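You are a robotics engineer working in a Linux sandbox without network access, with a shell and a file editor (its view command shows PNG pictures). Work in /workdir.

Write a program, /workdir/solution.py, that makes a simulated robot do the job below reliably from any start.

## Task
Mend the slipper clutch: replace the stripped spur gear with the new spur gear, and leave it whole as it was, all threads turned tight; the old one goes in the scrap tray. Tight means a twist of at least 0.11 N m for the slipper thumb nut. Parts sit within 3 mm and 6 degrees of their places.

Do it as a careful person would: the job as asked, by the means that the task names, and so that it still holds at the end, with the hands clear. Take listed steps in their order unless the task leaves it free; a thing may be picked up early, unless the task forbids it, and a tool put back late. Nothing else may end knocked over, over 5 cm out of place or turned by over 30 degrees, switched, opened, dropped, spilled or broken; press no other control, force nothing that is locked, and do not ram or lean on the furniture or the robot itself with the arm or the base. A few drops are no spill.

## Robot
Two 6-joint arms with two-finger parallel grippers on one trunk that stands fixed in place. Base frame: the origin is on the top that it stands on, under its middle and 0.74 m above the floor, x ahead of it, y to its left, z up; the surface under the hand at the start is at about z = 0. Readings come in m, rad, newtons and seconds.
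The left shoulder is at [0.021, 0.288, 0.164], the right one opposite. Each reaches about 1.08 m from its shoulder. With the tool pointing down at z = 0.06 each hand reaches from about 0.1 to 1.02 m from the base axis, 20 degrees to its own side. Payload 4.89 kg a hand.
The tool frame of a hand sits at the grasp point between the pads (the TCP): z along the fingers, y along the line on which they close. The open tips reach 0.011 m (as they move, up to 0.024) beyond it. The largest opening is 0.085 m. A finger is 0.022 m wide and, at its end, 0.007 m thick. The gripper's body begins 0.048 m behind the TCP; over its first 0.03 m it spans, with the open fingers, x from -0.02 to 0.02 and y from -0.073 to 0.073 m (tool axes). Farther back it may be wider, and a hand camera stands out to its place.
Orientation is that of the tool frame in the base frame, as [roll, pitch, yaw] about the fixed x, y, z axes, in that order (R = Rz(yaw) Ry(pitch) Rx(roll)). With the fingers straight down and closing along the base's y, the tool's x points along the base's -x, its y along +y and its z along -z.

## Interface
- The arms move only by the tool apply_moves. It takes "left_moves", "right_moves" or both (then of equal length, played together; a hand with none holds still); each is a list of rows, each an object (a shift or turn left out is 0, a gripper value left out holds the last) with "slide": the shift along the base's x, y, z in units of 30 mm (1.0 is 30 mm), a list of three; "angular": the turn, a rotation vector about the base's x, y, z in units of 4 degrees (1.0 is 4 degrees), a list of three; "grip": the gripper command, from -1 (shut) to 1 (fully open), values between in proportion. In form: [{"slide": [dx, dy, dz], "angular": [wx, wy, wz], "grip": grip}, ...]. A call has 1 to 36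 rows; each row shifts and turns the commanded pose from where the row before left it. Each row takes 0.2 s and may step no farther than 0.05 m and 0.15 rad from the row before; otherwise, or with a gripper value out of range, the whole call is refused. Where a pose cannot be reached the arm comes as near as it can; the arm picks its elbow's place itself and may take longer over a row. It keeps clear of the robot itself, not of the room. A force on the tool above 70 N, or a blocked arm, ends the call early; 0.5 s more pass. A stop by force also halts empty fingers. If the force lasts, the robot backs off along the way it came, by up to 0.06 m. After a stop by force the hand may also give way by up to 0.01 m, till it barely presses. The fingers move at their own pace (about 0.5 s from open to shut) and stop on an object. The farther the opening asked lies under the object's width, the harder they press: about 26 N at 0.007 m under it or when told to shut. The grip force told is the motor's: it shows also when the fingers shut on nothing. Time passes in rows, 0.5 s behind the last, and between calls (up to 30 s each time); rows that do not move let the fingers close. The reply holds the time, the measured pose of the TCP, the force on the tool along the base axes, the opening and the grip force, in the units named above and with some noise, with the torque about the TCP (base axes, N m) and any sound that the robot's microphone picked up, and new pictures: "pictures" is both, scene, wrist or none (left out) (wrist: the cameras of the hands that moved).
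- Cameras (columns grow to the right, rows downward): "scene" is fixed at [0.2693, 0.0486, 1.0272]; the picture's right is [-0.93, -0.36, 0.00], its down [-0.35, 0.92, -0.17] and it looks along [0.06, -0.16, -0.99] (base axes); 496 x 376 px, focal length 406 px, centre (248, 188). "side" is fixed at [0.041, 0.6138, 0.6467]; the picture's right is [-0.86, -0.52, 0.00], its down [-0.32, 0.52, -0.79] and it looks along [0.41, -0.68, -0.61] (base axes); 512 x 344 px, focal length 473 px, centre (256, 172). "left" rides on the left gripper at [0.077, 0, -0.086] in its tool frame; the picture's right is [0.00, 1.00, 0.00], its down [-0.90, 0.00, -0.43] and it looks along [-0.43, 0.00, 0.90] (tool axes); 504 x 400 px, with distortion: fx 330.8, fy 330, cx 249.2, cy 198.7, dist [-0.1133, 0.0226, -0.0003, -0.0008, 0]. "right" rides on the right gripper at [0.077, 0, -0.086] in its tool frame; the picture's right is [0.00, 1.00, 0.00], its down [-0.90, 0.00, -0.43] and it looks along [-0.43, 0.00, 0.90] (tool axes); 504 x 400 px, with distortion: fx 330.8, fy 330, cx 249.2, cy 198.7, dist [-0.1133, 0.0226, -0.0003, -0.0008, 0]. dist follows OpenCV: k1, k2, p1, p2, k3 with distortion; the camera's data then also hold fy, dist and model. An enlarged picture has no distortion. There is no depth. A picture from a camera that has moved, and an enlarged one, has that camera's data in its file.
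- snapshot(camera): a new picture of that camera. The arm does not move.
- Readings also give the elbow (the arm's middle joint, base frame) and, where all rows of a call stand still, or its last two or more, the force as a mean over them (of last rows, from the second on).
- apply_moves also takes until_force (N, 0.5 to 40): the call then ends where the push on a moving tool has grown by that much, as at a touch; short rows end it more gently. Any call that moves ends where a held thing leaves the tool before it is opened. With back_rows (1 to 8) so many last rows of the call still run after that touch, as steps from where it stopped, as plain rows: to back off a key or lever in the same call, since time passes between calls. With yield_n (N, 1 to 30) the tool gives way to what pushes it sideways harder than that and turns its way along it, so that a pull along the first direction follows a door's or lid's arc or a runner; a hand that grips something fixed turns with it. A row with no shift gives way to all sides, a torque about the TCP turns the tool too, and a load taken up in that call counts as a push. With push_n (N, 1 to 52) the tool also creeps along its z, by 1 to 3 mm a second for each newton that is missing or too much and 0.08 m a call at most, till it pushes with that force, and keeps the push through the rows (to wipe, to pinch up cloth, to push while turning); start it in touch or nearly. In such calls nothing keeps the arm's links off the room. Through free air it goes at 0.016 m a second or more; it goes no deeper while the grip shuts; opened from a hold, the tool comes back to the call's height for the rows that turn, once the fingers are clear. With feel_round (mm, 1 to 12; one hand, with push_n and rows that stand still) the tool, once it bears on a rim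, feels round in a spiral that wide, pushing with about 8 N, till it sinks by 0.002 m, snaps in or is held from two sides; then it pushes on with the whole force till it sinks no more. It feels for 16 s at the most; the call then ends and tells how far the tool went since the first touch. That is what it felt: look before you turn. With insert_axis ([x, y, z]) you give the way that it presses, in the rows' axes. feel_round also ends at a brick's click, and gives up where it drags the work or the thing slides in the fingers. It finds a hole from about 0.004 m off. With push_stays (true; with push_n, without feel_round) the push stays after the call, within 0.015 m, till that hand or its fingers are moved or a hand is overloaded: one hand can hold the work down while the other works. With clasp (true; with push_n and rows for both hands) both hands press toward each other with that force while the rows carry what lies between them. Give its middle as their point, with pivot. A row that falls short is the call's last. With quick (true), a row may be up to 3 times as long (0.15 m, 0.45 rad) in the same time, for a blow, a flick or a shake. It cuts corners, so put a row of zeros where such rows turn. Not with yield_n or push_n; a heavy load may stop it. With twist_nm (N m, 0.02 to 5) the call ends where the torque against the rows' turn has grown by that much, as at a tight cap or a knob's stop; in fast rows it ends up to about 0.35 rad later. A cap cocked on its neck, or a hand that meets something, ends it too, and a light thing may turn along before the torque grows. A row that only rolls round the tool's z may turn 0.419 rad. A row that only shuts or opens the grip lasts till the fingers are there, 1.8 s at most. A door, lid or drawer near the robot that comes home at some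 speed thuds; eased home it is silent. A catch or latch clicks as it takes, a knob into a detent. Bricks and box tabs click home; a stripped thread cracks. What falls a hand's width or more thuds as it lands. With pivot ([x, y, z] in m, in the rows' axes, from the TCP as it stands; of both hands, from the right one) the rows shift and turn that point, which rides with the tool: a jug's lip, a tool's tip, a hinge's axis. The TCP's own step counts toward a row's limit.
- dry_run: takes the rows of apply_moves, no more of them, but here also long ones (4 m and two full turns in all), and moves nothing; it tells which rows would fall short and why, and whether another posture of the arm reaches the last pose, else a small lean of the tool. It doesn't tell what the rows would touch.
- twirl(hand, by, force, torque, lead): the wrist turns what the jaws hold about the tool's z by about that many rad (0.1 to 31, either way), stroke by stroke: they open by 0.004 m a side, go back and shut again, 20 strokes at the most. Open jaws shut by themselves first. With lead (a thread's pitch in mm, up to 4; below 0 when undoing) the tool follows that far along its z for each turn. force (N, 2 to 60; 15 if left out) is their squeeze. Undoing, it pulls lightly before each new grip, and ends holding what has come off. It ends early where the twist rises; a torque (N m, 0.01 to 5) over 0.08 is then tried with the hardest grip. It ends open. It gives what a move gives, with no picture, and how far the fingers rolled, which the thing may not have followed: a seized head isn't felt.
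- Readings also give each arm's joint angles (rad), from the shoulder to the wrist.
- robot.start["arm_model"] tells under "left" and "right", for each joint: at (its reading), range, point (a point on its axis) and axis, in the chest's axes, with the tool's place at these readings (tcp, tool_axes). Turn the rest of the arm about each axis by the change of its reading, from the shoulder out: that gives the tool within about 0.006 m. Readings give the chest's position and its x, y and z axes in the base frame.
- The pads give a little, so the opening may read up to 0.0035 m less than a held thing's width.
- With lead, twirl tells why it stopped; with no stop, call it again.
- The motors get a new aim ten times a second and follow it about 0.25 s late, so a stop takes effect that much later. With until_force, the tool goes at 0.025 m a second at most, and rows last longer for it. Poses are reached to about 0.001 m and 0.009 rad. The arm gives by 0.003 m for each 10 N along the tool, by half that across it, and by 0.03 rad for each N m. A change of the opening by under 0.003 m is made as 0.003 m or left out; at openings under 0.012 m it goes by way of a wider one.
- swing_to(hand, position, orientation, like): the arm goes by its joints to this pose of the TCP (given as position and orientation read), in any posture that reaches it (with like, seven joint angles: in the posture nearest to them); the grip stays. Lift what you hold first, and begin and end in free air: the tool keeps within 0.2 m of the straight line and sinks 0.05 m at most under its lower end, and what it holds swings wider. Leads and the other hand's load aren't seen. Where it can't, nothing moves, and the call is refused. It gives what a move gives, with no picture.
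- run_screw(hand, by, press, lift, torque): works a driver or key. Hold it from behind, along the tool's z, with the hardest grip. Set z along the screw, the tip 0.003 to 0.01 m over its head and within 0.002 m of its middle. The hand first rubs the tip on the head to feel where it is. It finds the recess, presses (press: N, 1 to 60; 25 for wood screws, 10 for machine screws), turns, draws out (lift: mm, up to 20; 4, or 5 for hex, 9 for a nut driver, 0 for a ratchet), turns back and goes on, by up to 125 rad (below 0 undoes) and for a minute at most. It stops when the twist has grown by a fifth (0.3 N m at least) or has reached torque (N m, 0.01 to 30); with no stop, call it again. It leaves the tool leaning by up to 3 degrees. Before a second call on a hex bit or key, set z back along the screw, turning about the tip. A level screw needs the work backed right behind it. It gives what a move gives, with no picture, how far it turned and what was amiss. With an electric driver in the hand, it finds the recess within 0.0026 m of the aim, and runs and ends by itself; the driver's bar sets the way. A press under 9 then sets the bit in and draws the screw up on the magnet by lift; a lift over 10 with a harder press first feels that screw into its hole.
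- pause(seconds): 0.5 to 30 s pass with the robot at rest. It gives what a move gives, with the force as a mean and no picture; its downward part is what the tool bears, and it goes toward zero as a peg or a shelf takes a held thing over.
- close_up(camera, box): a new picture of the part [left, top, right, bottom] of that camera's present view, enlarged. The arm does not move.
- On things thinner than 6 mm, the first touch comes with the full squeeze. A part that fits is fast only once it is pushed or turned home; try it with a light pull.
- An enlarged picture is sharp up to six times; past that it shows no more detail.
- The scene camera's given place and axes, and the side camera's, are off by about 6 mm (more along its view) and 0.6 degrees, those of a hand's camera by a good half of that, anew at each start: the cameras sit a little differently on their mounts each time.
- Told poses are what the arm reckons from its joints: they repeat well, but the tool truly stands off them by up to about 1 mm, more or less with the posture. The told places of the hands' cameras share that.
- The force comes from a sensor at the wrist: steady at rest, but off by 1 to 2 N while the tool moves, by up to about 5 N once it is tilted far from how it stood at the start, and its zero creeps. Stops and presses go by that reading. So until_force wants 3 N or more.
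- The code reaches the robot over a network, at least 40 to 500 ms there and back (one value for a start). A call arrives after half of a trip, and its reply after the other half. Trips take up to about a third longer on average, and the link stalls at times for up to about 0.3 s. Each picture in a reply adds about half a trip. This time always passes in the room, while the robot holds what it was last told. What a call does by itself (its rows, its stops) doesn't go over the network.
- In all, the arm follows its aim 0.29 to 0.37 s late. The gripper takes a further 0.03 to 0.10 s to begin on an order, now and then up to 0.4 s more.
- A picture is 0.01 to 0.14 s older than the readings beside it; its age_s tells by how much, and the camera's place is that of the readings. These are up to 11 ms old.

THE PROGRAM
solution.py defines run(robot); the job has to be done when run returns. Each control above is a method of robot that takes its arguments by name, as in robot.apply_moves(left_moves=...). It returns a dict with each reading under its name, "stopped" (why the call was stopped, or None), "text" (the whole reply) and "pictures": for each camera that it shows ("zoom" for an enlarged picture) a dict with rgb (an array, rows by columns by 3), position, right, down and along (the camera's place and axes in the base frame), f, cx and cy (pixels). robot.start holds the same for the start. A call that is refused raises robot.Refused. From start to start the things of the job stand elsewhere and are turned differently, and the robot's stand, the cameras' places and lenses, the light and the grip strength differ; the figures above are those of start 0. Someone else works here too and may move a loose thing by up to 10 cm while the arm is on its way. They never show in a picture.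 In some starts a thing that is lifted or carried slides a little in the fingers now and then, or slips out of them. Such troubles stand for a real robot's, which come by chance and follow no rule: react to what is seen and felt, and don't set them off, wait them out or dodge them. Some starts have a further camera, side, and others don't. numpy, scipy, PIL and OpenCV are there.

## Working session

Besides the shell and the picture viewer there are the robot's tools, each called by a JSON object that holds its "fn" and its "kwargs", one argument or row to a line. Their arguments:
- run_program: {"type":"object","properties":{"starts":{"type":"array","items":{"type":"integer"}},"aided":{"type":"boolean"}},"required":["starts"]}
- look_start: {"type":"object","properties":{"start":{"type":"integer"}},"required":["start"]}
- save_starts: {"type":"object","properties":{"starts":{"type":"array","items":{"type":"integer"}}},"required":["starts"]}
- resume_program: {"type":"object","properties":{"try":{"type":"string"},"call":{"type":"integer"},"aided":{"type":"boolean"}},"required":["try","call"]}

Start 0 reads:
t: 0.0
left_position: [0.5438, 0.1364, 0.3425]
left_orientation: [3.141, 0.0, 3.141]
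left_contact_force: [0.0, 0.0, 0.0]
left_ft_torque: [0.0, 0.0, 0.0]
left_opening: 0.0852
left_gripper_force: 0.0
left_joint angles: [0.288, 0.124, 0.0, 1.449, 1.573, 1.571, 0.288]
left_elbow: [0.1091, 0.3979, 0.586]
right_position: [0.5636, -0.2792, 0.3137]
right_orientation: [-3.141, 0.0, -3.142]
right_contact_force: [0.0, 0.0, 0.0]
right_ft_torque: [0.0, 0.0, 0.0]
right_opening: 0.0852
right_gripper_force: 0.2
right_joint angles: [0.014, 0.035, 0.0, 1.621, 1.655, 1.571, 0.014]
right_elbow: [0.0751, -0.413, 0.5888]
chest position: [-0.0001, 0.0001, 0.164]
chest axes: [[1.0, 0.0, 0.0], [0.0, 1.0, 0.0], [0.0, 0.0, 1.0]]
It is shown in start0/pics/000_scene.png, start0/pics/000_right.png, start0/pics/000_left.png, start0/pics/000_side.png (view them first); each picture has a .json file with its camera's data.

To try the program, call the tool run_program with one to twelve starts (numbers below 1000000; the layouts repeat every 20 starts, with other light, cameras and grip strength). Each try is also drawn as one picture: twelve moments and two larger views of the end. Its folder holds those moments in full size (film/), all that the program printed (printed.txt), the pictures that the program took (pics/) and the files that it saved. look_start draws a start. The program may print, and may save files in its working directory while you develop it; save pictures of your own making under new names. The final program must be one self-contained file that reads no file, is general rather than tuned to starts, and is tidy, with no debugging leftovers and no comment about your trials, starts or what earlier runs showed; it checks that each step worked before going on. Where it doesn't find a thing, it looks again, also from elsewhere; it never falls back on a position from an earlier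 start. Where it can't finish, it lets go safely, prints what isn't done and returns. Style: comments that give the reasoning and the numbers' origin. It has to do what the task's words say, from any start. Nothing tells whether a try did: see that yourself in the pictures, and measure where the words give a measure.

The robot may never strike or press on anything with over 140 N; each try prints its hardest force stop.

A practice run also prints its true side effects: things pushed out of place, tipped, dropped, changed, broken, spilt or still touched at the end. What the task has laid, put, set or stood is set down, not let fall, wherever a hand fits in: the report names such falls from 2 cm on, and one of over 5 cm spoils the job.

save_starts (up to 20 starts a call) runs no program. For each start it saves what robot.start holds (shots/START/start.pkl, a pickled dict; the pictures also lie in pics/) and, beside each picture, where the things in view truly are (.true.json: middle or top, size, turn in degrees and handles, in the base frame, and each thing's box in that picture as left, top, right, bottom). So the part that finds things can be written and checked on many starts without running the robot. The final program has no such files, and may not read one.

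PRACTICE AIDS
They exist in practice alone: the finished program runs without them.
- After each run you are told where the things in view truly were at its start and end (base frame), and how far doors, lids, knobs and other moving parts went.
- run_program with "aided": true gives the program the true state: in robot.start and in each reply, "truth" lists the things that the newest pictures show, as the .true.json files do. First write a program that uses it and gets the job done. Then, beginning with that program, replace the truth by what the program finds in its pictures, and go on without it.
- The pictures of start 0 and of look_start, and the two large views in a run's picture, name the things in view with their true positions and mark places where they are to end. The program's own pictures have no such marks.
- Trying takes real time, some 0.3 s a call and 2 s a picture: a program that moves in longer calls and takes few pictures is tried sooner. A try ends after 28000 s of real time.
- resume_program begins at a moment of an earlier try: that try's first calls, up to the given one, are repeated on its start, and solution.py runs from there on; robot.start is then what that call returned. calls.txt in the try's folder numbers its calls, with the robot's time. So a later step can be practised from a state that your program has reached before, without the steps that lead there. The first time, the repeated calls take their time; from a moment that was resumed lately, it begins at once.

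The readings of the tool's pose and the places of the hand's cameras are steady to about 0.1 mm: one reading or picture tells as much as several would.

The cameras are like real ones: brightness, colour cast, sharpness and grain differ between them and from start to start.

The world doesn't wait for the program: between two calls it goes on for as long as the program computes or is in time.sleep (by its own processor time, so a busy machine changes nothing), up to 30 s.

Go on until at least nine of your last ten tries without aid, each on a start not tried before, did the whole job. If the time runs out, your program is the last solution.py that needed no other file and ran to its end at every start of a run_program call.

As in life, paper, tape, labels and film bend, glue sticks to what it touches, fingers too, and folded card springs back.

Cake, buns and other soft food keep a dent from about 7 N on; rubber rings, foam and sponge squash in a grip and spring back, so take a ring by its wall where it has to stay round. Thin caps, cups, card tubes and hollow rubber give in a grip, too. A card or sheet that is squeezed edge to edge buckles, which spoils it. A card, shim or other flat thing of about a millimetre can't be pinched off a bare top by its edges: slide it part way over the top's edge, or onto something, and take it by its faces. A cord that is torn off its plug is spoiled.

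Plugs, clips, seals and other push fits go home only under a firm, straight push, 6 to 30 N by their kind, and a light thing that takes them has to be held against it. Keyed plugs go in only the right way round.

```bash
cd /workdir; ls -laR . | head -50; cat start0/pics/*.json; nproc; python3 -V
```

```text
.:
total 16
drwxr-xr-x  4 agent agent 4096 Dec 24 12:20 .
drwxr-xr-x 22 root  root  4096 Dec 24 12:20 ..
drwxr-xr-x  2 agent agent 4096 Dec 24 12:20 pics
drwxr-xr-x  3 agent agent 4096 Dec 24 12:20 start0

./pics:
total 8
drwxr-xr-x 2 agent agent 4096 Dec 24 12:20 .
drwxr-xr-x 4 agent agent 4096 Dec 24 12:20 ..

./start0:
total 12
drwxr-xr-x 3 agent agent 4096 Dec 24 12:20 .
drwxr-xr-x 4 agent agent 4096 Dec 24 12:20 ..
drwxr-xr-x 2 agent agent 4096 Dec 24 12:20 pics

./start0/pics:
total 1024
drwxr-xr-x 2 agent agent   4096 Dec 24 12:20 .
drwxr-xr-x 3 agent agent   4096 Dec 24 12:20 ..
-rw-r--r-- 1 agent agent    277 Jan  1  1970 000_left.json
-rw-r--r-- 1 agent agent 237921 Jan  1  1970 000_left.png
-rw-r--r-- 1 agent agent    278 Jan  1  1970 000_right.json
-rw-r--r-- 1 agent agent 220512 Jan  1  1970 000_right.png
-rw-r--r-- 1 agent agent    196 Jan  1  1970 000_scene.json
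-rw-r--r-- 1 agent agent 308307 Jan  1  1970 000_scene.png
-rw-r--r-- 1 agent agent    196 Jan  1  1970 000_side.json
-rw-r--r-- 1 agent agent 249810 Jan  1  1970 000_side.png
{"position": [0.4672, 0.1371, 0.4287], "right": [-0.0003, 1.0, -0.0009], "down": [0.9033, 0.0007, 0.4291], "along": [0.4291, -0.0007, -0.9033], "f": 330.8, "cx": 249.2, "cy": 198.7, "fy": 330.0, "dist": [-0.1133, 0.0226, -0.0003, -0.0008, 0], "model": "radial", "age_s": 0.045}{"position": [0.4864, -0.2785, 0.3998], "right": [-0.0003, 1.0, -0.0009], "down": [0.9028, 0.0006, 0.4299], "along": [0.4299, -0.0007, -0.9028], "f": 330.8, "cx": 249.2, "cy": 198.7, "fy": 330.0, "dist": [-0.1133, 0.0226, -0.0003, -0.0008, 0], "model": "radial", "age_s": 0.039}{"position": [0.2693, 0.0486, 1.0272], "right": [-0.9333, -0.359, 0.0], "down": [-0.354, 0.9203, -0.1666], "along": [0.0598, -0.1555, -0.986], "f": 406.4, "cx": 248.0, "cy": 188.0, "age_s": 0.111}{"position": [0.041, 0.6138, 0.6467], "right": [-0.8554, -0.518, 0.0], "down": [-0.3169, 0.5233, -0.791], "along": [0.4097, -0.6766, -0.6118], "f": 472.6, "cx": 256.0, "cy": 172.0, "age_s": 0.087}2
Python 3.13.15
```

View /workdir/start0/pics/000_scene.png

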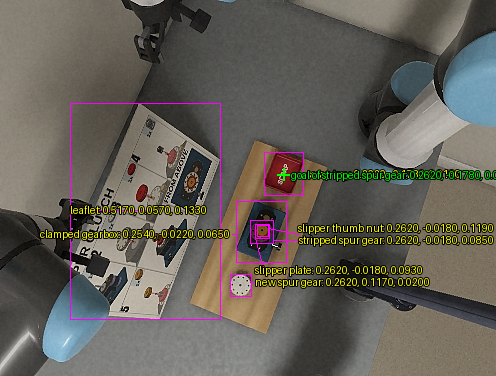

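View /workdir/start0/pics/000_right.png

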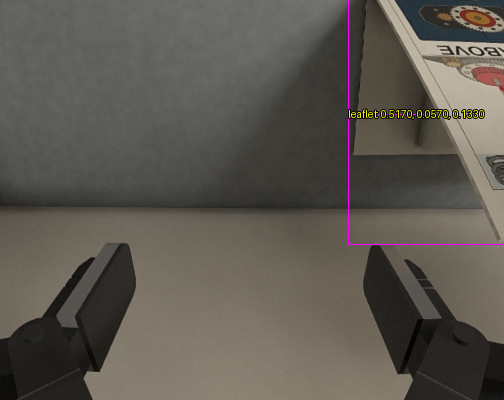

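View /workdir/start0/pics/000_left.png

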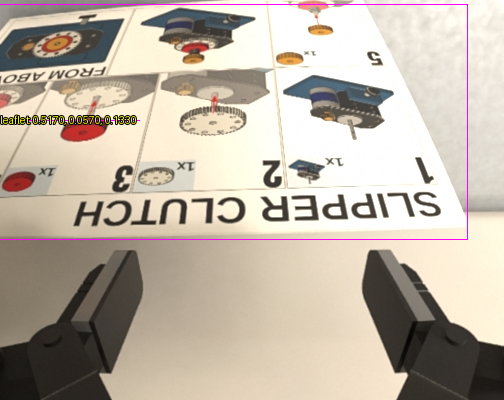

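View /workdir/start0/pics/000_side.png

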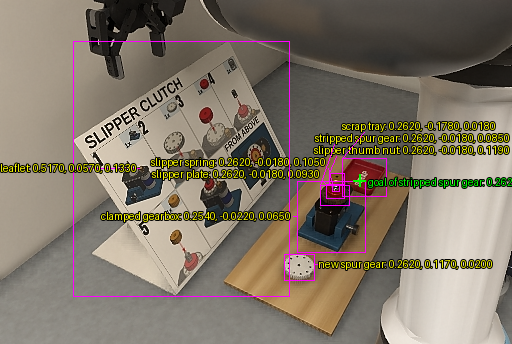

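{"fn": "save_starts", "kwargs": {
  "starts": [0,1,2,3,4,5,6,7,8,9,10,11,12,13,14,15,16,17,18,19]
}}

```text
shots/0: start.pkl, pics/000_scene.true.json, pics/000_right.true.json, pics/000_left.true.json, pics/000_side.true.json
shots/1: start.pkl, pics/000_scene.true.json, pics/000_right.true.json, pics/000_left.true.json, pics/000_side.true.json
shots/2: start.pkl, pics/000_scene.true.json, pics/000_right.true.json, pics/000_left.true.json, pics/000_side.true.json
shots/3: start.pkl, pics/000_scene.true.json, pics/000_right.true.json, pics/000_left.true.json, pics/000_side.true.json
shots/4: start.pkl, pics/000_scene.true.json, pics/000_right.true.json, pics/000_left.true.json, pics/000_side.true.json
shots/5: start.pkl, pics/000_scene.true.json, pics/000_right.true.json, pics/000_left.true.json, pics/000_side.true.json
shots/6: start.pkl, pics/000_scene.true.json, pics/000_right.true.json, pics/000_left.true.json, pics/000_side.true.json
shots/7: start.pkl, pics/000_scene.true.json, pics/000_right.true.json, pics/000_left.true.json, pics/000_side.true.json
shots/8: start.pkl, pics/000_scene.true.json, pics/000_right.true.json, pics/000_left.true.json, pics/000_side.true.json
shots/9: start.pkl, pics/000_scene.true.json, pics/000_right.true.json, pics/000_left.true.json, pics/000_side.true.json
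shots/10: start.pkl, pics/000_scene.true.json, pics/000_right.true.json, pics/000_left.true.json, pics/000_side.true.json
shots/11: start.pkl, pics/000_scene.true.json, pics/000_right.true.json, pics/000_left.true.json, pics/000_side.true.json
shots/12: start.pkl, pics/000_scene.true.json, pics/000_right.true.json, pics/000_left.true.json, pics/000_side.true.json
shots/13: start.pkl, pics/000_scene.true.json, pics/000_right.true.json, pics/000_left.true.json, pics/000_side.true.json
shots/14: start.pkl, pics/000_scene.true.json, pics/000_right.true.json, pics/000_left.true.json, pics/000_side.true.json
shots/15: start.pkl, pics/000_scene.true.json, pics/000_right.true.json, pics/000_left.true.json, pics/000_side.true.json
shots/16: start.pkl, pics/000_scene.true.json, pics/000_right.true.json, pics/000_left.true.json, pics/000_side.true.json
shots/17: start.pkl, pics/000_scene.true.json, pics/000_right.true.json, pics/000_left.true.json, pics/000_side.true.json
shots/18: start.pkl, pics/000_scene.true.json, pics/000_right.true.json, pics/000_left.true.json, pics/000_side.true.json
shots/19: start.pkl, pics/000_scene.true.json, pics/000_right.true.json, pics/000_left.true.json, pics/000_side.true.json
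```

```bash
cd /workdir; ls shots/0 shots/0/pics; cat shots/0/pics/000_scene.true.json; echo; cat shots/0/pics/000_side.true.json; python3 -c "
import pickle
s=pickle.load(open('shots/0/start.pkl','rb'))
for k,v in s.items():
    if k=='pictures':
        for c,p in v.items(): print(c,{a:(b if a!='rgb' else b.shape) for a,b in p.items()})
    else: print(k,v)
"
```

```text
shots/0:
pics
start.pkl

shots/0/pics:
000_left.json
000_left.png
000_left.true.json
000_right.json
000_right.png
000_right.true.json
000_scene.json
000_scene.png
000_scene.true.json
000_side.json
000_side.png
000_side.true.json
{"time_s": 0.0, "things": [{"name": "new spur gear", "centre": [0.262, 0.117, 0.02], "size": [0.051, 0.051, 0.008], "yaw": -90.0, "tilt": 0, "foot_top_z": [0.016, 0.024], "box": [230, 274, 251, 296]}, {"name": "slipper plate", "centre": [0.262, -0.018, 0.093], "size": [0.032, 0.032, 0.009], "yaw": -90.0, "tilt": 0, "foot_top_z": [0.089, 0.098], "box": [255, 224, 269, 238]}, {"name": "slipper spring", "centre": [0.262, -0.018, 0.105], "size": [0.014, 0.014, 0.014], "yaw": -90.0, "tilt": 0, "foot_top_z": [0.098, 0.112]}, {"name": "slipper thumb nut", "centre": [0.262, -0.018, 0.119], "size": [0.024, 0.024, 0.014], "yaw": -90.0, "tilt": 0, "foot_top_z": [0.112, 0.126], "box": [257, 225, 268, 236]}, {"name": "stripped spur gear", "centre": [0.262, -0.018, 0.085], "size": [0.051, 0.051, 0.008], "yaw": -90.0, "tilt": 0, "foot_top_z": [0.081, 0.089], "box": [250, 220, 273, 243]}, {"name": "scrap tray", "top": [0.262, -0.178, 0.013], "size": [0.084, 0.068], "yaw": -90.0}, {"name": "leaflet", "centre": [0.517, 0.057, 0.133], "size": [0.42, 0.193, 0.265], "yaw": -88.0, "tilt": 0, "foot_top_z": [0.0, 0.265], "box": [70, 103, 220, 319]}, {"name": "scrap tray", "centre": [0.262, -0.178, 0.018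], "size": [0.092, 0.076, 0.018], "yaw": -90.0, "tilt": 0, "foot_top_z": [0.009, 0.027], "box": [264, 152, 303, 195]}, {"name": "clamped gearbox", "centre": [0.254, -0.022, 0.065], "size": [0.132, 0.1, 0.113], "yaw": -90.0, "tilt": 0, "foot_top_z": [0.009, 0.122], "box": [236, 201, 286, 262]}]}
{"time_s": 0.0, "things": [{"name": "new spur gear", "centre": [0.262, 0.117, 0.02], "size": [0.051, 0.051, 0.008], "yaw": -90.0, "tilt": 0, "foot_top_z": [0.016, 0.024], "box": [284, 254, 314, 280]}, {"name": "slipper plate", "centre": [0.262, -0.018, 0.093], "size": [0.032, 0.032, 0.009], "yaw": -90.0, "tilt": 0, "foot_top_z": [0.089, 0.098], "box": [326, 184, 344, 198]}, {"name": "slipper spring", "centre": [0.262, -0.018, 0.105], "size": [0.014, 0.014, 0.014], "yaw": -90.0, "tilt": 0, "foot_top_z": [0.098, 0.112], "box": [332, 184, 339, 191]}, {"name": "slipper thumb nut", "centre": [0.262, -0.018, 0.119], "size": [0.024, 0.024, 0.014], "yaw": -90.0, "tilt": 0, "foot_top_z": [0.112, 0.126], "box": [329, 173, 344, 185]}, {"name": "stripped spur gear", "centre": [0.262, -0.018, 0.085], "size": [0.051, 0.051, 0.008], "yaw": -90.0, "tilt": 0, "foot_top_z": [0.081, 0.089], "box": [320, 185, 349, 205]}, {"name": "scrap tray", "top": [0.262, -0.178, 0.013], "size": [0.084, 0.068], "yaw": -90.0}, {"name": "leaflet", "centre": [0.517, 0.057, 0.133], "size": [0.42, 0.193, 0.265], "yaw": -88.0, "tilt": 0, "foot_top_z": [0.0, 0.265], "box": [73, 41, 289, 296]}, {"name": "scrap tray", "centre": [0.262, -0.178, 0.018], "size": [0.092, 0.076, 0.018], "yaw": -90.0, "tilt": 0, "foot_top_z": [0.009, 0.027], "box": [342, 158, 386, 196]}, {"name": "clamped gearbox", "centre": [0.254, -0.022, 0.065], "size": [0.132, 0.1, 0.113], "yaw": -90.0, "tilt": 0, "foot_top_z": [0.009, 0.122], "box": [297, 181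, 365, 252]}]}stopped None
text t: 0.0
left_position: [0.5438, 0.1364, 0.3425]
left_orientation: [3.141, 0.0, 3.141]
left_contact_force: [0.0, 0.0, 0.0]
left_ft_torque: [0.0, 0.0, 0.0]
left_opening: 0.0852
left_gripper_force: 0.0
left_joint angles: [0.288, 0.124, 0.0, 1.449, 1.573, 1.571, 0.288]
left_elbow: [0.1091, 0.3979, 0.586]
right_position: [0.5636, -0.2792, 0.3137]
right_orientation: [-3.141, 0.0, -3.142]
right_contact_force: [0.0, 0.0, 0.0]
right_ft_torque: [0.0, 0.0, 0.0]
right_opening: 0.0852
right_gripper_force: 0.2
right_joint angles: [0.014, 0.035, 0.0, 1.621, 1.655, 1.571, 0.014]
right_elbow: [0.0751, -0.413, 0.5888]
chest position: [-0.0001, 0.0001, 0.164]
chest axes: [[1.0, 0.0, 0.0], [0.0, 1.0, 0.0], [0.0, 0.0, 1.0]]
t 0.0
left_position [0.5438, 0.1364, 0.3425]
left_orientation [3.141, 0.0, 3.141]
left_contact_force [0.0, 0.0, 0.0]
left_ft_torque [0.0, 0.0, 0.0]
left_opening 0.0852
left_gripper_force 0.0
left_joint angles [0.288, 0.124, 0.0, 1.449, 1.573, 1.571, 0.288]
left_elbow [0.1091, 0.3979, 0.586]
right_position [0.5636, -0.2792, 0.3137]
right_orientation [-3.141, 0.0, -3.142]
right_contact_force [0.0, 0.0, 0.0]
right_ft_torque [0.0, 0.0, 0.0]
right_opening 0.0852
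right_gripper_force 0.2
right_joint angles [0.014, 0.035, 0.0, 1.621, 1.655, 1.571, 0.014]
right_elbow [0.0751, -0.413, 0.5888]
chest position [-0.0001, 0.0001, 0.164]
chest axes [[1.0, 0.0, 0.0], [0.0, 1.0, 0.0], [0.0, 0.0, 1.0]]
scene {'position': array([0.2693, 0.0486, 1.0272]), 'right': array([-0.9333, -0.359 ,  0.    ]), 'down': array([-0.354 ,  0.9203, -0.1666]), 'along': array([ 0.0598, -0.1555, -0.986 ]), 'f': 406.4, 'cx': 248.0, 'cy': 188.0, 'age_s': 0.111, 'rgb': (376, 496, 3)}
right {'position': array([ 0.4864, -0.2785,  0.3998]), 'right': array([-3.e-04,  1.e+00, -9.e-04]), 'down': array([9.028e-01, 6.000e-04, 4.299e-01]), 'along': array([ 4.299e-01, -7.000e-04, -9.028e-01]), 'f': 330.8, 'cx': 249.2, 'cy': 198.7, 'fy': 330.0, 'dist': array([-0.1133,  0.0226, -0.0003, -0.0008,  0.    ]), 'model': 'radial', 'age_s': 0.039, 'rgb': (400, 504, 3)}
left {'position': array([0.4672, 0.1371, 0.4287]), 'right': array([-3.e-04,  1.e+00, -9.e-04]), 'down': array([9.033e-01, 7.000e-04, 4.291e-01]), 'along': array([ 4.291e-01, -7.000e-04, -9.033e-01]), 'f': 330.8, 'cx': 249.2, 'cy': 198.7, 'fy': 330.0, 'dist': array([-0.1133,  0.0226, -0.0003, -0.0008,  0.    ]), 'model': 'radial', 'age_s': 0.045, 'rgb': (400, 504, 3)}
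side {'position': array([0.041 , 0.6138, 0.6467]), 'right': array([-0.8554, -0.518 ,  0.    ]), 'down': array([-0.3169,  0.5233, -0.791 ]), 'along': array([ 0.4097, -0.6766, -0.6118]), 'f': 472.6, 'cx': 256.0, 'cy': 172.0, 'age_s': 0.087, 'rgb': (344, 512, 3)}
arm_model {'left': {'at': [0.28815, 0.12427, 0.0, 1.44897, 1.57272, 1.57027, 0.28868], 'range': [[-2.96706, 2.96706], [-1.65806, 1.95477], [0.0, 0.0], [0.03491, 2.86234], [-1.15192, 4.76475], [-2.96706, 2.96706], [-3.05433, 3.05433]], 'point': [[0.06, 0.42, 0.0], [0.0208, 0.2877, 0.0], [0.0208, 0.2877, 0.0], [0.1085, 0.3983, 0.4218], [0.4843, 0.2869, 0.4208], [0.4482, 0.1651, 0.4208], [0.5441, 0.1367, 0.3207]], 'axis': [[0.0, 0.0, -1.0], [0.2843, 0.9587, 0.0], [0.0, 0.0, 0.0], [0.2843, 0.9587, 0.0], [-0.2843, -0.9587, 0.0], [0.9587, -0.2843, -0.0006], [0.0007, 0.0003, 1.0]], 'slides': [False, False, False, False, False, False, False], 'tcp': [0.544, 0.1366, 0.1787], 'tool_axes': [[-1.0, -0.0004, 0.0007], [-0.0004, 1.0, -0.0003], [-0.0007, -0.0003, -1.0]]}, 'right': {'at': [0.01344, 0.03456, 0.0, 1.62054, 1.6551, 1.57097, 0.01326], 'range': [[-2.96706, 2.96706], [-1.65806, 1.95477], [0.0, 0.0], [0.03491, 2.86234], [-1.15192, 4.76475], [-2.96706, 2.96706], [-3.05433, 3.05433]], 'point': [[0.06, -0.42, 0.0], [0.0581, -0.282, 0.0], [0.0581, -0.282, 0.0], [0.0746, -0.4128, 0.4248], [0.4652, -0.4075, 0.3917], [0.4635, -0.2805, 0.3917], [0.5634, -0.2792, 0.2917]], 'axis': [[0.0, 0.0, 1.0], [-0.0135, 0.9999, 0.0], [0.0, 0.0, 0.0], [-0.0135, 0.9999, 0.0], [0.0135, -0.9999, 0.0], [-0.9999, -0.0135, 0.0001], [-0.0001, -0.0001, -1.0]], 'slides': [False, False, False, False, False, False, False], 'tcp': [0.5634, -0.2792, 0.1497], 'tool_axes': [[-1.0, -0.0002, 0.0001], [-0.0002, 1.0, -0.0001], [-0.0001, -0.0001, -1.0]]}}
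```

```bash
cd /workdir; python3 -c "
import pickle,json,numpy as np
from PIL import Image
ims=[]
for i in range(20):
    s=pickle.load(open(f'shots/{i}/start.pkl','rb'))
    print(i,list(s['pictures']),s['left_position'],s['right_position'],s['pictures']['scene']['position'],s['pictures']['scene']['rgb'].shape,s['pictures']['scene']['f'], s['chest position'])
    ims.append(s['pictures']['scene']['rgb'])
for k in range(2):
  W=Image.new('RGB',(520*4,400*3))
  for j,im in enumerate(ims[k*12:k*12+12]): W.paste(Image.fromarray(im),((j%4)*520,(j//4)*400))
  W.save(f'/tmp/m{k}.png')
"
```

```text
0 ['scene', 'right', 'left', 'side'] [0.5438, 0.1364, 0.3425] [0.5636, -0.2792, 0.3137] [0.2693 0.0486 1.0272] (376, 496, 3) 406.4 [-0.0001, 0.0001, 0.164]
1 ['scene', 'right', 'left', 'side'] [0.4637, 0.1015, 0.3687] [0.5467, -0.3641, 0.2872] [-0.1029 -0.0125  0.8331] (376, 496, 3) 214.4 [0.0, -0.0002, 0.1642]
2 ['scene', 'right', 'left', 'side'] [0.5853, 0.4799, 0.3904] [0.5473, -0.123, 0.2913] [0.4241 0.0178 1.4255] (376, 496, 3) 516.5 [0.0001, -0.0001, 0.1639]
3 ['scene', 'right', 'left', 'side'] [0.5598, 0.0354, 0.3152] [0.5354, -0.5132, 0.3541] [-0.0949 -0.0066  0.8386] (376, 496, 3) 188.4 [0.0001, -0.0002, 0.1639]
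4 ['scene', 'right', 'left', 'side'] [0.4645, 0.0978, 0.3439] [0.472, -0.303, 0.3771] [-0.0775  0.1192  1.0209] (376, 496, 3) 345.1 [0.0003, -0.0001, 0.1642]
5 ['scene', 'right', 'left', 'side'] [0.5105, 0.5041, 0.3811] [0.4749, 0.0151, 0.2871] [-0.0851  0.1159  1.0641] (376, 496, 3) 350.2 [-0.0002, 0.0, 0.164]
6 ['scene', 'right', 'left', 'side'] [0.4958, 0.2623, 0.3602] [0.4709, -0.0611, 0.2826] [-0.0921 -0.0103  0.8417] (376, 496, 3) 243.0 [0.0, 0.0001, 0.164]
7 ['scene', 'right', 'left', 'side'] [0.5472, 0.1236, 0.3352] [0.4915, -0.2699, 0.3608] [ 0.1844 -0.0325  0.9902] (376, 496, 3) 361.4 [0.0001, -0.0, 0.1641]
8 ['scene', 'right', 'left', 'side'] [0.4949, 0.2639, 0.3474] [0.4699, -0.0719, 0.3762] [-0.1136  0.0824  0.9718] (376, 496, 3) 385.6 [-0.0001, -0.0, 0.1641]
9 ['scene', 'right', 'left', 'side'] [0.5109, 0.2321, 0.3879] [0.4648, -0.0956, 0.3876] [0.1549 0.1604 0.9932] (376, 496, 3) 381.0 [-0.0001, -0.0, 0.1639]
10 ['scene', 'right', 'left', 'side'] [0.5338, 0.1727, 0.3066] [0.5144, -0.3162, 0.2854] [0.4234 0.1761 1.3319] (376, 496, 3) 516.5 [-0.0, -0.0001, 0.164]
11 ['scene', 'right', 'left', 'side'] [0.4512, 0.4143, 0.3833] [0.5551, -0.077, 0.3713] [0.0764 0.0032 0.9762] (376, 496, 3) 352.4 [-0.0001, 0.0, 0.1639]
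12 ['scene', 'right', 'left', 'side'] [0.4679, 0.4049, 0.3542] [0.558, -0.0542, 0.3085] [ 0.1918 -0.0211  1.3585] (376, 496, 3) 516.5 [0.0001, -0.0001, 0.1639]
13 ['scene', 'right', 'left', 'side'] [0.6111, 0.4553, 0.3391] [0.388, -0.0097, 0.3779] [-0.0264  0.098   1.0151] (376, 496, 3) 383.1 [0.0001, -0.0001, 0.164]
14 ['scene', 'right', 'left', 'side'] [0.618, 0.5166, 0.3247] [0.3876, -0.0201, 0.3767] [0.2936 0.5288 1.0433] (376, 496, 3) 516.5 [-0.0001, -0.0001, 0.1641]
15 ['scene', 'right', 'left', 'side'] [0.4472, 0.4866, 0.284] [0.474, -0.0243, 0.2835] [-0.0352 -0.0413  0.9677] (376, 496, 3) 338.2 [0.0001, -0.0002, 0.1639]
16 ['scene', 'right', 'left', 'side'] [0.552, 0.1009, 0.3072] [0.5388, -0.365, 0.3835] [ 0.1932 -0.0619  1.0326] (376, 496, 3) 329.9 [-0.0, -0.0001, 0.1642]
17 ['scene', 'right', 'left', 'side'] [0.515, 0.223, 0.3645] [0.517, -0.2177, 0.3256] [0.2737 0.0734 1.0005] (376, 496, 3) 349.7 [0.0001, -0.0001, 0.1639]
18 ['scene', 'right', 'left', 'side'] [0.4599, 0.1185, 0.3784] [0.5625, -0.3805, 0.3172] [ 0.1019 -0.0838  0.9915] (376, 496, 3) 401.8 [0.0001, 0.0001, 0.164]
19 ['scene', 'right', 'left', 'side'] [0.5133, 0.4316, 0.3422] [0.5579, -0.0601, 0.3463] [-0.0276  0.0333  0.9895] (376, 496, 3) 353.2 [0.0, -0.0001, 0.164]
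```

View /tmp/m0.png

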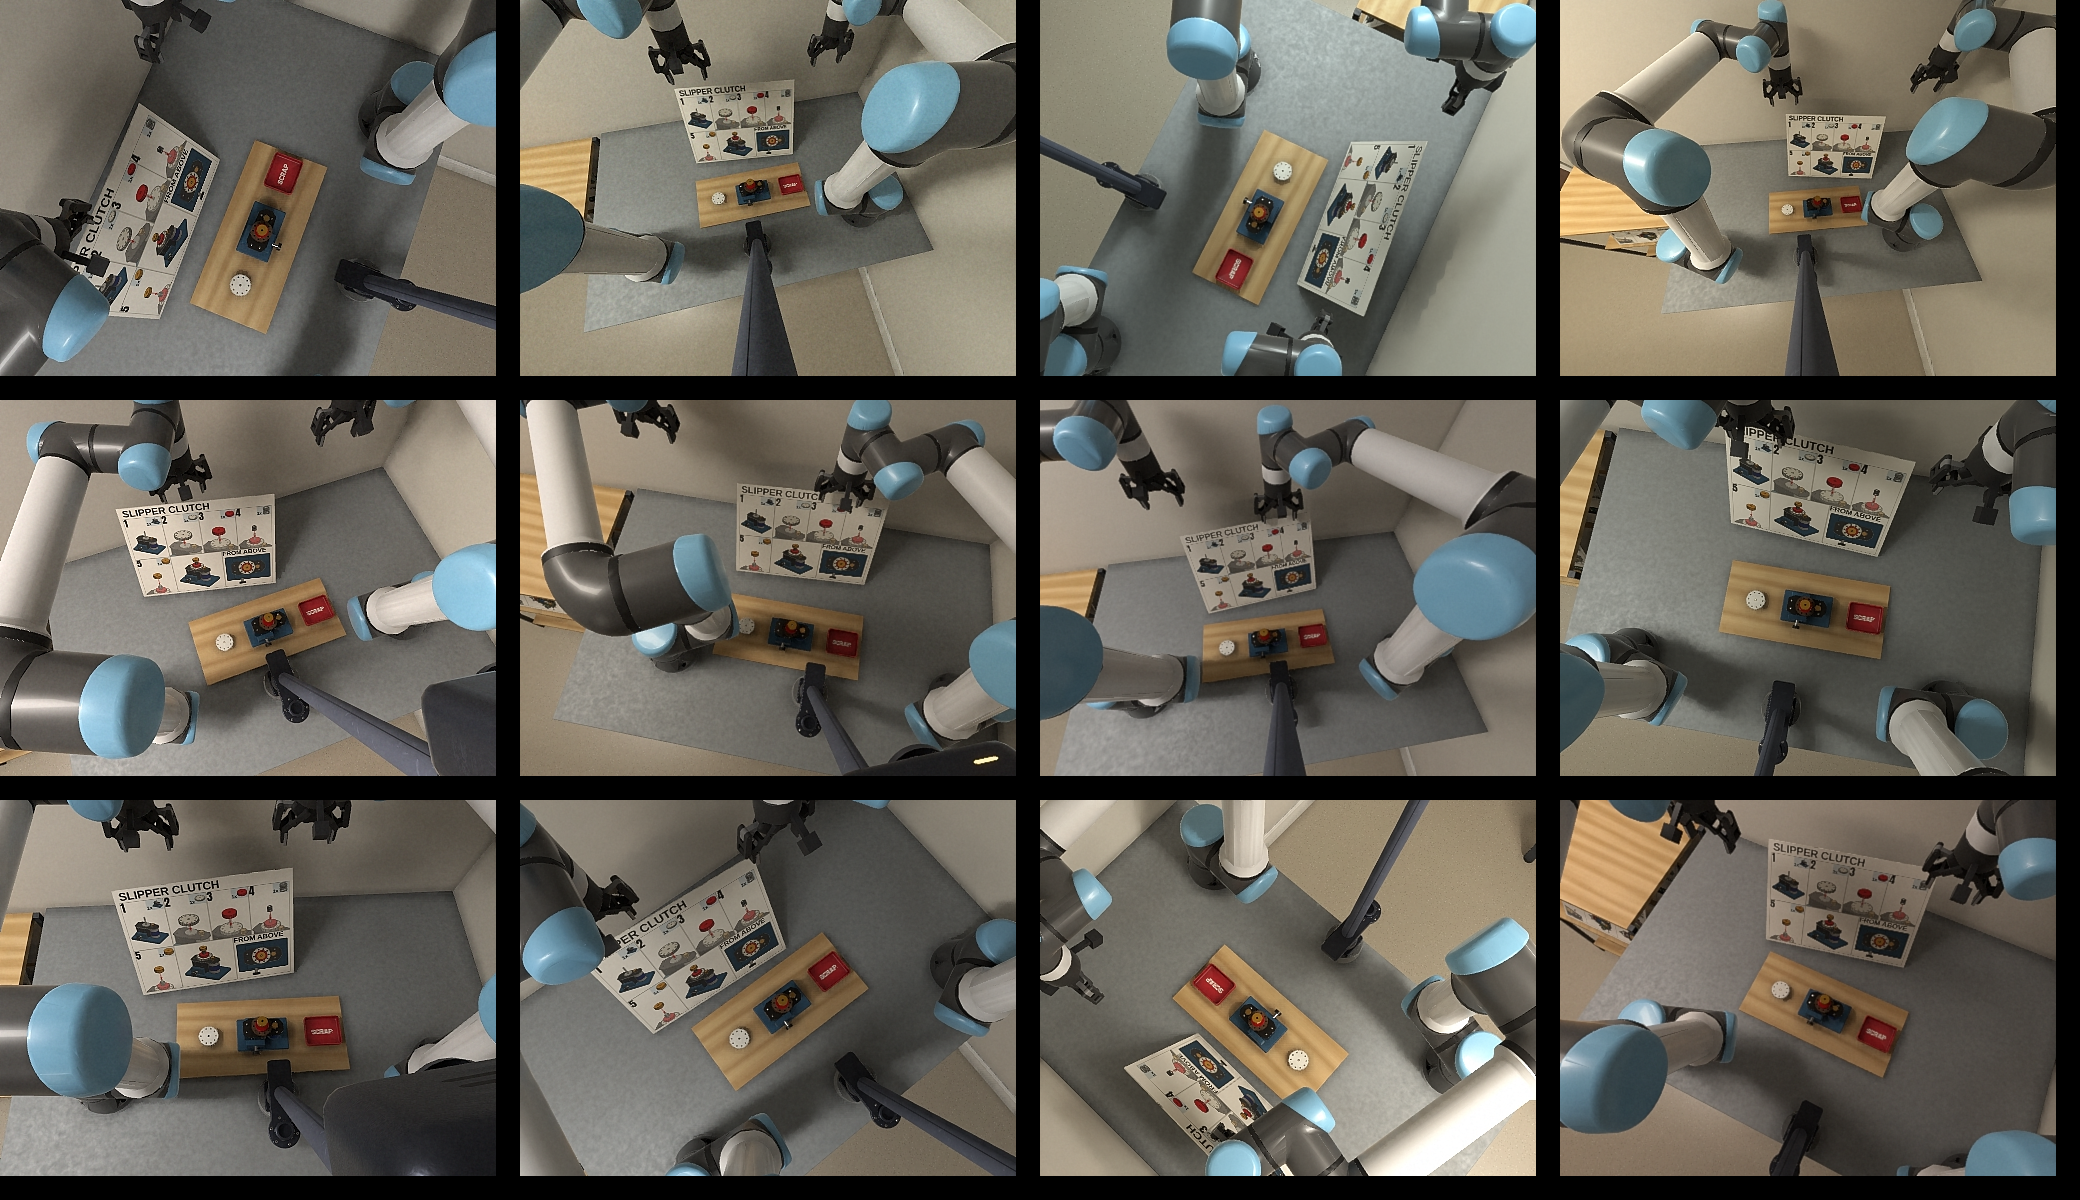

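View /tmp/m1.png

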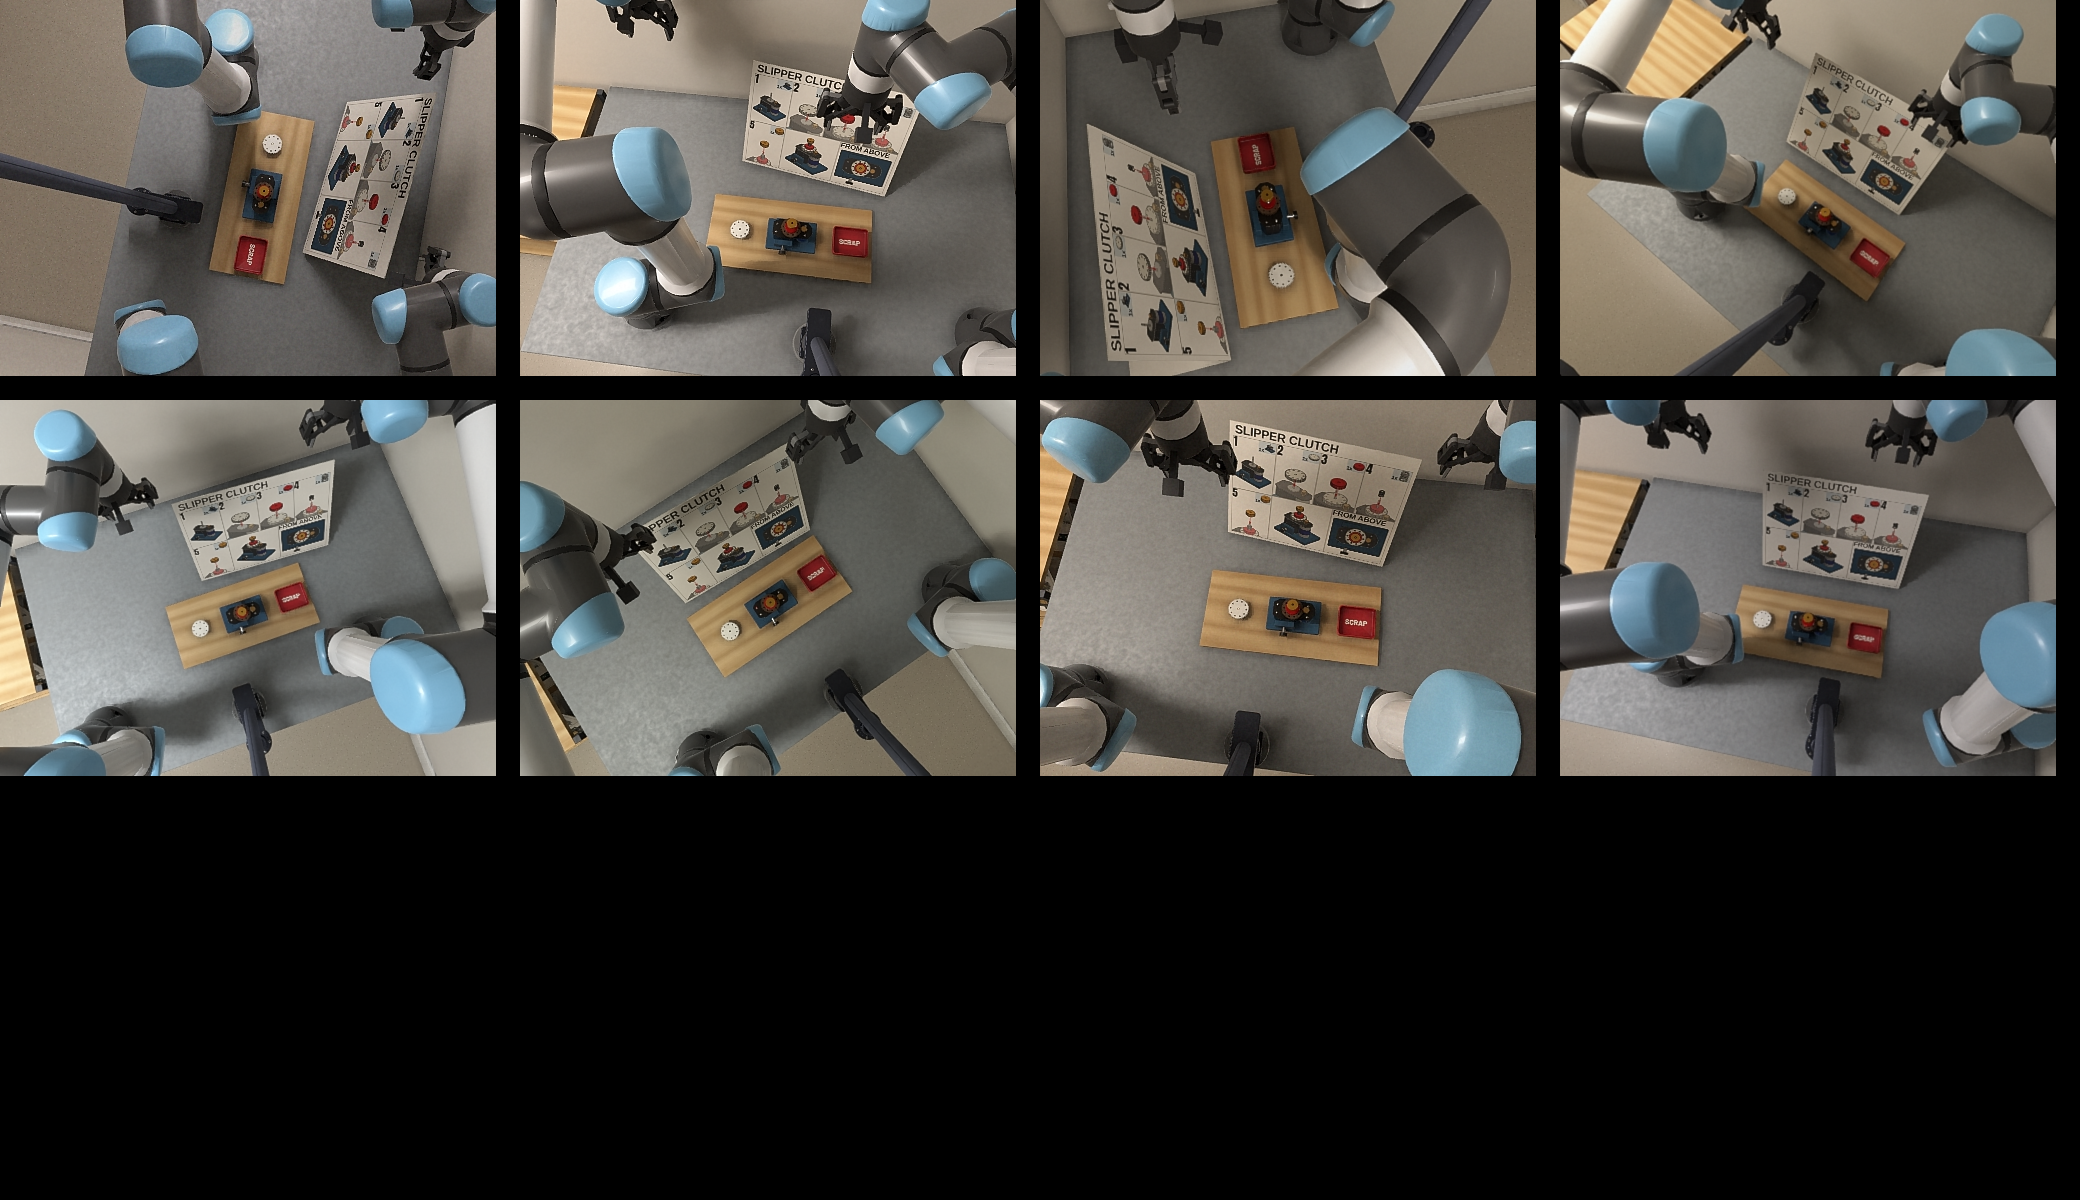

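```bash
cd /workdir; python3 -c "
import pickle,json,numpy as np,glob
for i in range(20):
    T={}
    for f in glob.glob(f'shots/{i}/pics/*.true.json'):
        for t in json.load(open(f))['things']:
            if 'centre' in t: T[t['name']]=t
    print(i)
    for n in sorted(T): t=T[n]; print('   ',n,t['centre'],t['size'],t['yaw'],t['foot_top_z'])
" > /tmp/all.txt; head -60 /tmp/all.txt; grep -v -E 'spring|plate|stripped|nut' /tmp/all.txt | tail -65
```

```text
0
    clamped gearbox [0.254, -0.022, 0.065] [0.132, 0.1, 0.113] -90.0 [0.009, 0.122]
    leaflet [0.517, 0.057, 0.133] [0.42, 0.193, 0.265] -88.0 [0.0, 0.265]
    new spur gear [0.262, 0.117, 0.02] [0.051, 0.051, 0.008] -90.0 [0.016, 0.024]
    scrap tray [0.262, -0.178, 0.018] [0.092, 0.076, 0.018] -90.0 [0.009, 0.027]
    slipper plate [0.262, -0.018, 0.093] [0.032, 0.032, 0.009] -90.0 [0.089, 0.098]
    slipper spring [0.262, -0.018, 0.105] [0.014, 0.014, 0.014] -90.0 [0.098, 0.112]
    slipper thumb nut [0.262, -0.018, 0.119] [0.024, 0.024, 0.014] -90.0 [0.112, 0.126]
    stripped spur gear [0.262, -0.018, 0.085] [0.051, 0.051, 0.008] -90.0 [0.081, 0.089]
1
    clamped gearbox [0.204, -0.022, 0.065] [0.132, 0.1, 0.113] -90.0 [0.009, 0.122]
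    leaflet [0.473, -0.026, 0.133] [0.42, 0.193, 0.265] -96.0 [0.0, 0.265]
    new spur gear [0.212, 0.117, 0.02] [0.051, 0.051, 0.008] -90.0 [0.016, 0.024]
    slipper plate [0.212, -0.018, 0.093] [0.032, 0.032, 0.009] -90.0 [0.089, 0.098]
    slipper thumb nut [0.212, -0.018, 0.119] [0.024, 0.024, 0.014] -90.0 [0.112, 0.126]
    stripped spur gear [0.212, -0.018, 0.085] [0.051, 0.051, 0.008] -90.0 [0.081, 0.089]
2
    clamped gearbox [0.304, 0.078, 0.065] [0.132, 0.1, 0.113] -90.0 [0.009, 0.122]
    leaflet [0.559, 0.176, 0.133] [0.42, 0.193, 0.265] -85.0 [0.0, 0.265]
    new spur gear [0.312, 0.217, 0.02] [0.051, 0.051, 0.008] -90.0 [0.016, 0.024]
    repair board [0.312, 0.082, 0.012] [0.44, 0.2, 0.023] -90.0 [0.0, 0.023]
    scrap tray [0.312, -0.078, 0.018] [0.092, 0.076, 0.018] -90.0 [0.009, 0.027]
    slipper plate [0.312, 0.082, 0.093] [0.032, 0.032, 0.009] -90.0 [0.089, 0.098]
    slipper thumb nut [0.312, 0.082, 0.119] [0.024, 0.024, 0.014] -90.0 [0.112, 0.126]
    stripped spur gear [0.312, 0.082, 0.085] [0.051, 0.051, 0.008] -90.0 [0.081, 0.089]
3
    leaflet [0.469, -0.166, 0.133] [0.42, 0.193, 0.265] -97.0 [0.0, 0.265]
    new spur gear [0.212, 0.067, 0.02] [0.051, 0.051, 0.008] -90.0 [0.016, 0.024]
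    slipper plate [0.212, -0.068, 0.093] [0.032, 0.032, 0.009] -90.0 [0.089, 0.098]
    slipper thumb nut [0.212, -0.068, 0.119] [0.024, 0.024, 0.014] -90.0 [0.112, 0.126]
    stripped spur gear [0.212, -0.068, 0.085] [0.051, 0.051, 0.008] -90.0 [0.081, 0.089]
4
    clamped gearbox [0.154, -0.022, 0.065] [0.132, 0.1, 0.113] -90.0 [0.009, 0.122]
    leaflet [0.435, 0.084, 0.133] [0.42, 0.193, 0.265] -103.0 [0.0, 0.265]
    new spur gear [0.162, 0.117, 0.02] [0.051, 0.051, 0.008] -90.0 [0.016, 0.024]
    slipper plate [0.162, -0.018, 0.093] [0.032, 0.032, 0.009] -90.0 [0.089, 0.098]
    slipper thumb nut [0.162, -0.018, 0.119] [0.024, 0.024, 0.014] -90.0 [0.112, 0.126]
    stripped spur gear [0.162, -0.018, 0.085] [0.051, 0.051, 0.008] -90.0 [0.081, 0.089]
5
    clamped gearbox [0.154, 0.078, 0.065] [0.132, 0.1, 0.113] -90.0 [0.009, 0.122]
    leaflet [0.451, 0.085, 0.133] [0.42, 0.193, 0.265] -86.0 [0.0, 0.265]
    new spur gear [0.162, 0.217, 0.02] [0.051, 0.051, 0.008] -90.0 [0.016, 0.024]
    repair board [0.162, 0.082, 0.012] [0.44, 0.2, 0.023] -90.0 [0.0, 0.023]
    scrap tray [0.162, -0.078, 0.018] [0.092, 0.076, 0.018] -90.0 [0.009, 0.027]
    slipper plate [0.162, 0.082, 0.093] [0.032, 0.032, 0.009] -90.0 [0.089, 0.098]
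    slipper thumb nut [0.162, 0.082, 0.119] [0.024, 0.024, 0.014] -90.0 [0.112, 0.126]
    stripped spur gear [0.162, 0.082, 0.085] [0.051, 0.051, 0.008] -90.0 [0.081, 0.089]
6
    clamped gearbox [0.154, 0.028, 0.065] [0.132, 0.1, 0.113] -90.0 [0.009, 0.122]
    leaflet [0.425, 0.037, 0.133] [0.42, 0.193, 0.265] -84.0 [0.0, 0.265]
    new spur gear [0.162, 0.167, 0.02] [0.051, 0.051, 0.008] -90.0 [0.016, 0.024]
    repair board [0.162, 0.032, 0.012] [0.44, 0.2, 0.023] -90.0 [0.0, 0.023]
    scrap tray [0.162, -0.128, 0.018] [0.092, 0.076, 0.018] -90.0 [0.009, 0.027]
    slipper plate [0.162, 0.032, 0.093] [0.032, 0.032, 0.009] -90.0 [0.089, 0.098]
    slipper spring [0.162, 0.032, 0.105] [0.014, 0.014, 0.014] -90.0 [0.098, 0.112]
    slipper thumb nut [0.162, 0.032, 0.119] [0.024, 0.024, 0.014] -90.0 [0.112, 0.126]
    stripped spur gear [0.162, 0.032, 0.085] [0.051, 0.051, 0.008] -90.0 [0.081, 0.089]
7
    clamped gearbox [0.254, -0.022, 0.065] [0.132, 0.1, 0.113] -90.0 [0.009, 0.122]
    leaflet [0.547, 0.012, 0.133] [0.42, 0.193, 0.265] -94.0 [0.0, 0.265]
    repair board [0.162, 0.032, 0.012] [0.44, 0.2, 0.023] -90.0 [0.0, 0.023]
    scrap tray [0.162, -0.128, 0.018] [0.092, 0.076, 0.018] -90.0 [0.009, 0.027]
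7
    clamped gearbox [0.254, -0.022, 0.065] [0.132, 0.1, 0.113] -90.0 [0.009, 0.122]
    leaflet [0.547, 0.012, 0.133] [0.42, 0.193, 0.265] -94.0 [0.0, 0.265]
    new spur gear [0.262, 0.117, 0.02] [0.051, 0.051, 0.008] -90.0 [0.016, 0.024]
    scrap tray [0.262, -0.178, 0.018] [0.092, 0.076, 0.018] -90.0 [0.009, 0.027]
8
    leaflet [0.411, 0.147, 0.133] [0.42, 0.193, 0.265] -84.0 [0.0, 0.265]
    new spur gear [0.162, 0.167, 0.02] [0.051, 0.051, 0.008] -90.0 [0.016, 0.024]
9
    clamped gearbox [0.254, 0.028, 0.065] [0.132, 0.1, 0.113] -90.0 [0.009, 0.122]
    leaflet [0.493, 0.123, 0.133] [0.42, 0.193, 0.265] -93.0 [0.0, 0.265]
    new spur gear [0.262, 0.167, 0.02] [0.051, 0.051, 0.008] -90.0 [0.016, 0.024]
    scrap tray [0.262, -0.128, 0.018] [0.092, 0.076, 0.018] -90.0 [0.009, 0.027]
10
    clamped gearbox [0.304, -0.022, 0.065] [0.132, 0.1, 0.113] -90.0 [0.009, 0.122]
    leaflet [0.535, 0.083, 0.133] [0.42, 0.193, 0.265] -92.0 [0.0, 0.265]
    new spur gear [0.312, 0.117, 0.02] [0.051, 0.051, 0.008] -90.0 [0.016, 0.024]
    repair board [0.312, -0.018, 0.012] [0.44, 0.2, 0.023] -90.0 [0.0, 0.023]
    scrap tray [0.312, -0.178, 0.018] [0.092, 0.076, 0.018] -90.0 [0.009, 0.027]
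11
    clamped gearbox [0.304, 0.078, 0.065] [0.132, 0.1, 0.113] -90.0 [0.009, 0.122]
    leaflet [0.581, 0.149, 0.133] [0.42, 0.193, 0.265] -78.0 [0.0, 0.265]
    new spur gear [0.312, 0.217, 0.02] [0.051, 0.051, 0.008] -90.0 [0.016, 0.024]
    scrap tray [0.312, -0.078, 0.018] [0.092, 0.076, 0.018] -90.0 [0.009, 0.027]
12
    leaflet [0.461, 0.152, 0.133] [0.42, 0.193, 0.265] -96.0 [0.0, 0.265]
    new spur gear [0.212, 0.217, 0.02] [0.051, 0.051, 0.008] -90.0 [0.016, 0.024]
13
    clamped gearbox [0.254, 0.078, 0.065] [0.132, 0.1, 0.113] -90.0 [0.009, 0.122]
    leaflet [0.537, 0.02, 0.133] [0.42, 0.193, 0.265] -99.0 [0.0, 0.265]
    new spur gear [0.262, 0.217, 0.02] [0.051, 0.051, 0.008] -90.0 [0.016, 0.024]
    repair board [0.262, 0.082, 0.012] [0.44, 0.2, 0.023] -90.0 [0.0, 0.023]
    scrap tray [0.262, -0.078, 0.018] [0.092, 0.076, 0.018] -90.0 [0.009, 0.027]
14
    clamped gearbox [0.254, 0.078, 0.065] [0.132, 0.1, 0.113] -90.0 [0.009, 0.122]
    leaflet [0.494, 0.152, 0.133] [0.42, 0.193, 0.265] -87.0 [0.0, 0.265]
    new spur gear [0.262, 0.217, 0.02] [0.051, 0.051, 0.008] -90.0 [0.016, 0.024]
    repair board [0.262, 0.082, 0.012] [0.44, 0.2, 0.023] -90.0 [0.0, 0.023]
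    scrap tray [0.262, -0.078, 0.018] [0.092, 0.076, 0.018] -90.0 [0.009, 0.027]
15
    clamped gearbox [0.204, 0.078, 0.065] [0.132, 0.1, 0.113] -90.0 [0.009, 0.122]
    leaflet [0.464, 0.134, 0.133] [0.42, 0.193, 0.265] -88.0 [0.0, 0.265]
    new spur gear [0.212, 0.217, 0.02] [0.051, 0.051, 0.008] -90.0 [0.016, 0.024]
    repair board [0.212, 0.082, 0.012] [0.44, 0.2, 0.023] -90.0 [0.0, 0.023]
    scrap tray [0.212, -0.078, 0.018] [0.092, 0.076, 0.018] -90.0 [0.009, 0.027]
16
    clamped gearbox [0.254, -0.072, 0.065] [0.132, 0.1, 0.113] -90.0 [0.009, 0.122]
    leaflet [0.491, -0.195, 0.133] [0.42, 0.193, 0.265] -93.0 [0.0, 0.265]
    new spur gear [0.262, 0.067, 0.02] [0.051, 0.051, 0.008] -90.0 [0.016, 0.024]
17
    clamped gearbox [0.304, 0.028, 0.065] [0.132, 0.1, 0.113] -90.0 [0.009, 0.122]
    leaflet [0.536, 0.016, 0.133] [0.42, 0.193, 0.265] -93.0 [0.0, 0.265]
    new spur gear [0.312, 0.167, 0.02] [0.051, 0.051, 0.008] -90.0 [0.016, 0.024]
    scrap tray [0.312, -0.128, 0.018] [0.092, 0.076, 0.018] -90.0 [0.009, 0.027]
18
    clamped gearbox [0.304, -0.072, 0.065] [0.132, 0.1, 0.113] -90.0 [0.009, 0.122]
    leaflet [0.592, -0.091, 0.133] [0.42, 0.193, 0.265] -97.0 [0.0, 0.265]
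    new spur gear [0.312, 0.067, 0.02] [0.051, 0.051, 0.008] -90.0 [0.016, 0.024]
    repair board [0.312, -0.068, 0.012] [0.44, 0.2, 0.023] -90.0 [0.0, 0.023]
    scrap tray [0.312, -0.228, 0.018] [0.092, 0.076, 0.018] -90.0 [0.009, 0.027]
19
    leaflet [0.48, 0.048, 0.133] [0.42, 0.193, 0.265] -90.0 [0.0, 0.265]
    new spur gear [0.212, 0.217, 0.02] [0.051, 0.051, 0.008] -90.0 [0.016, 0.024]
```

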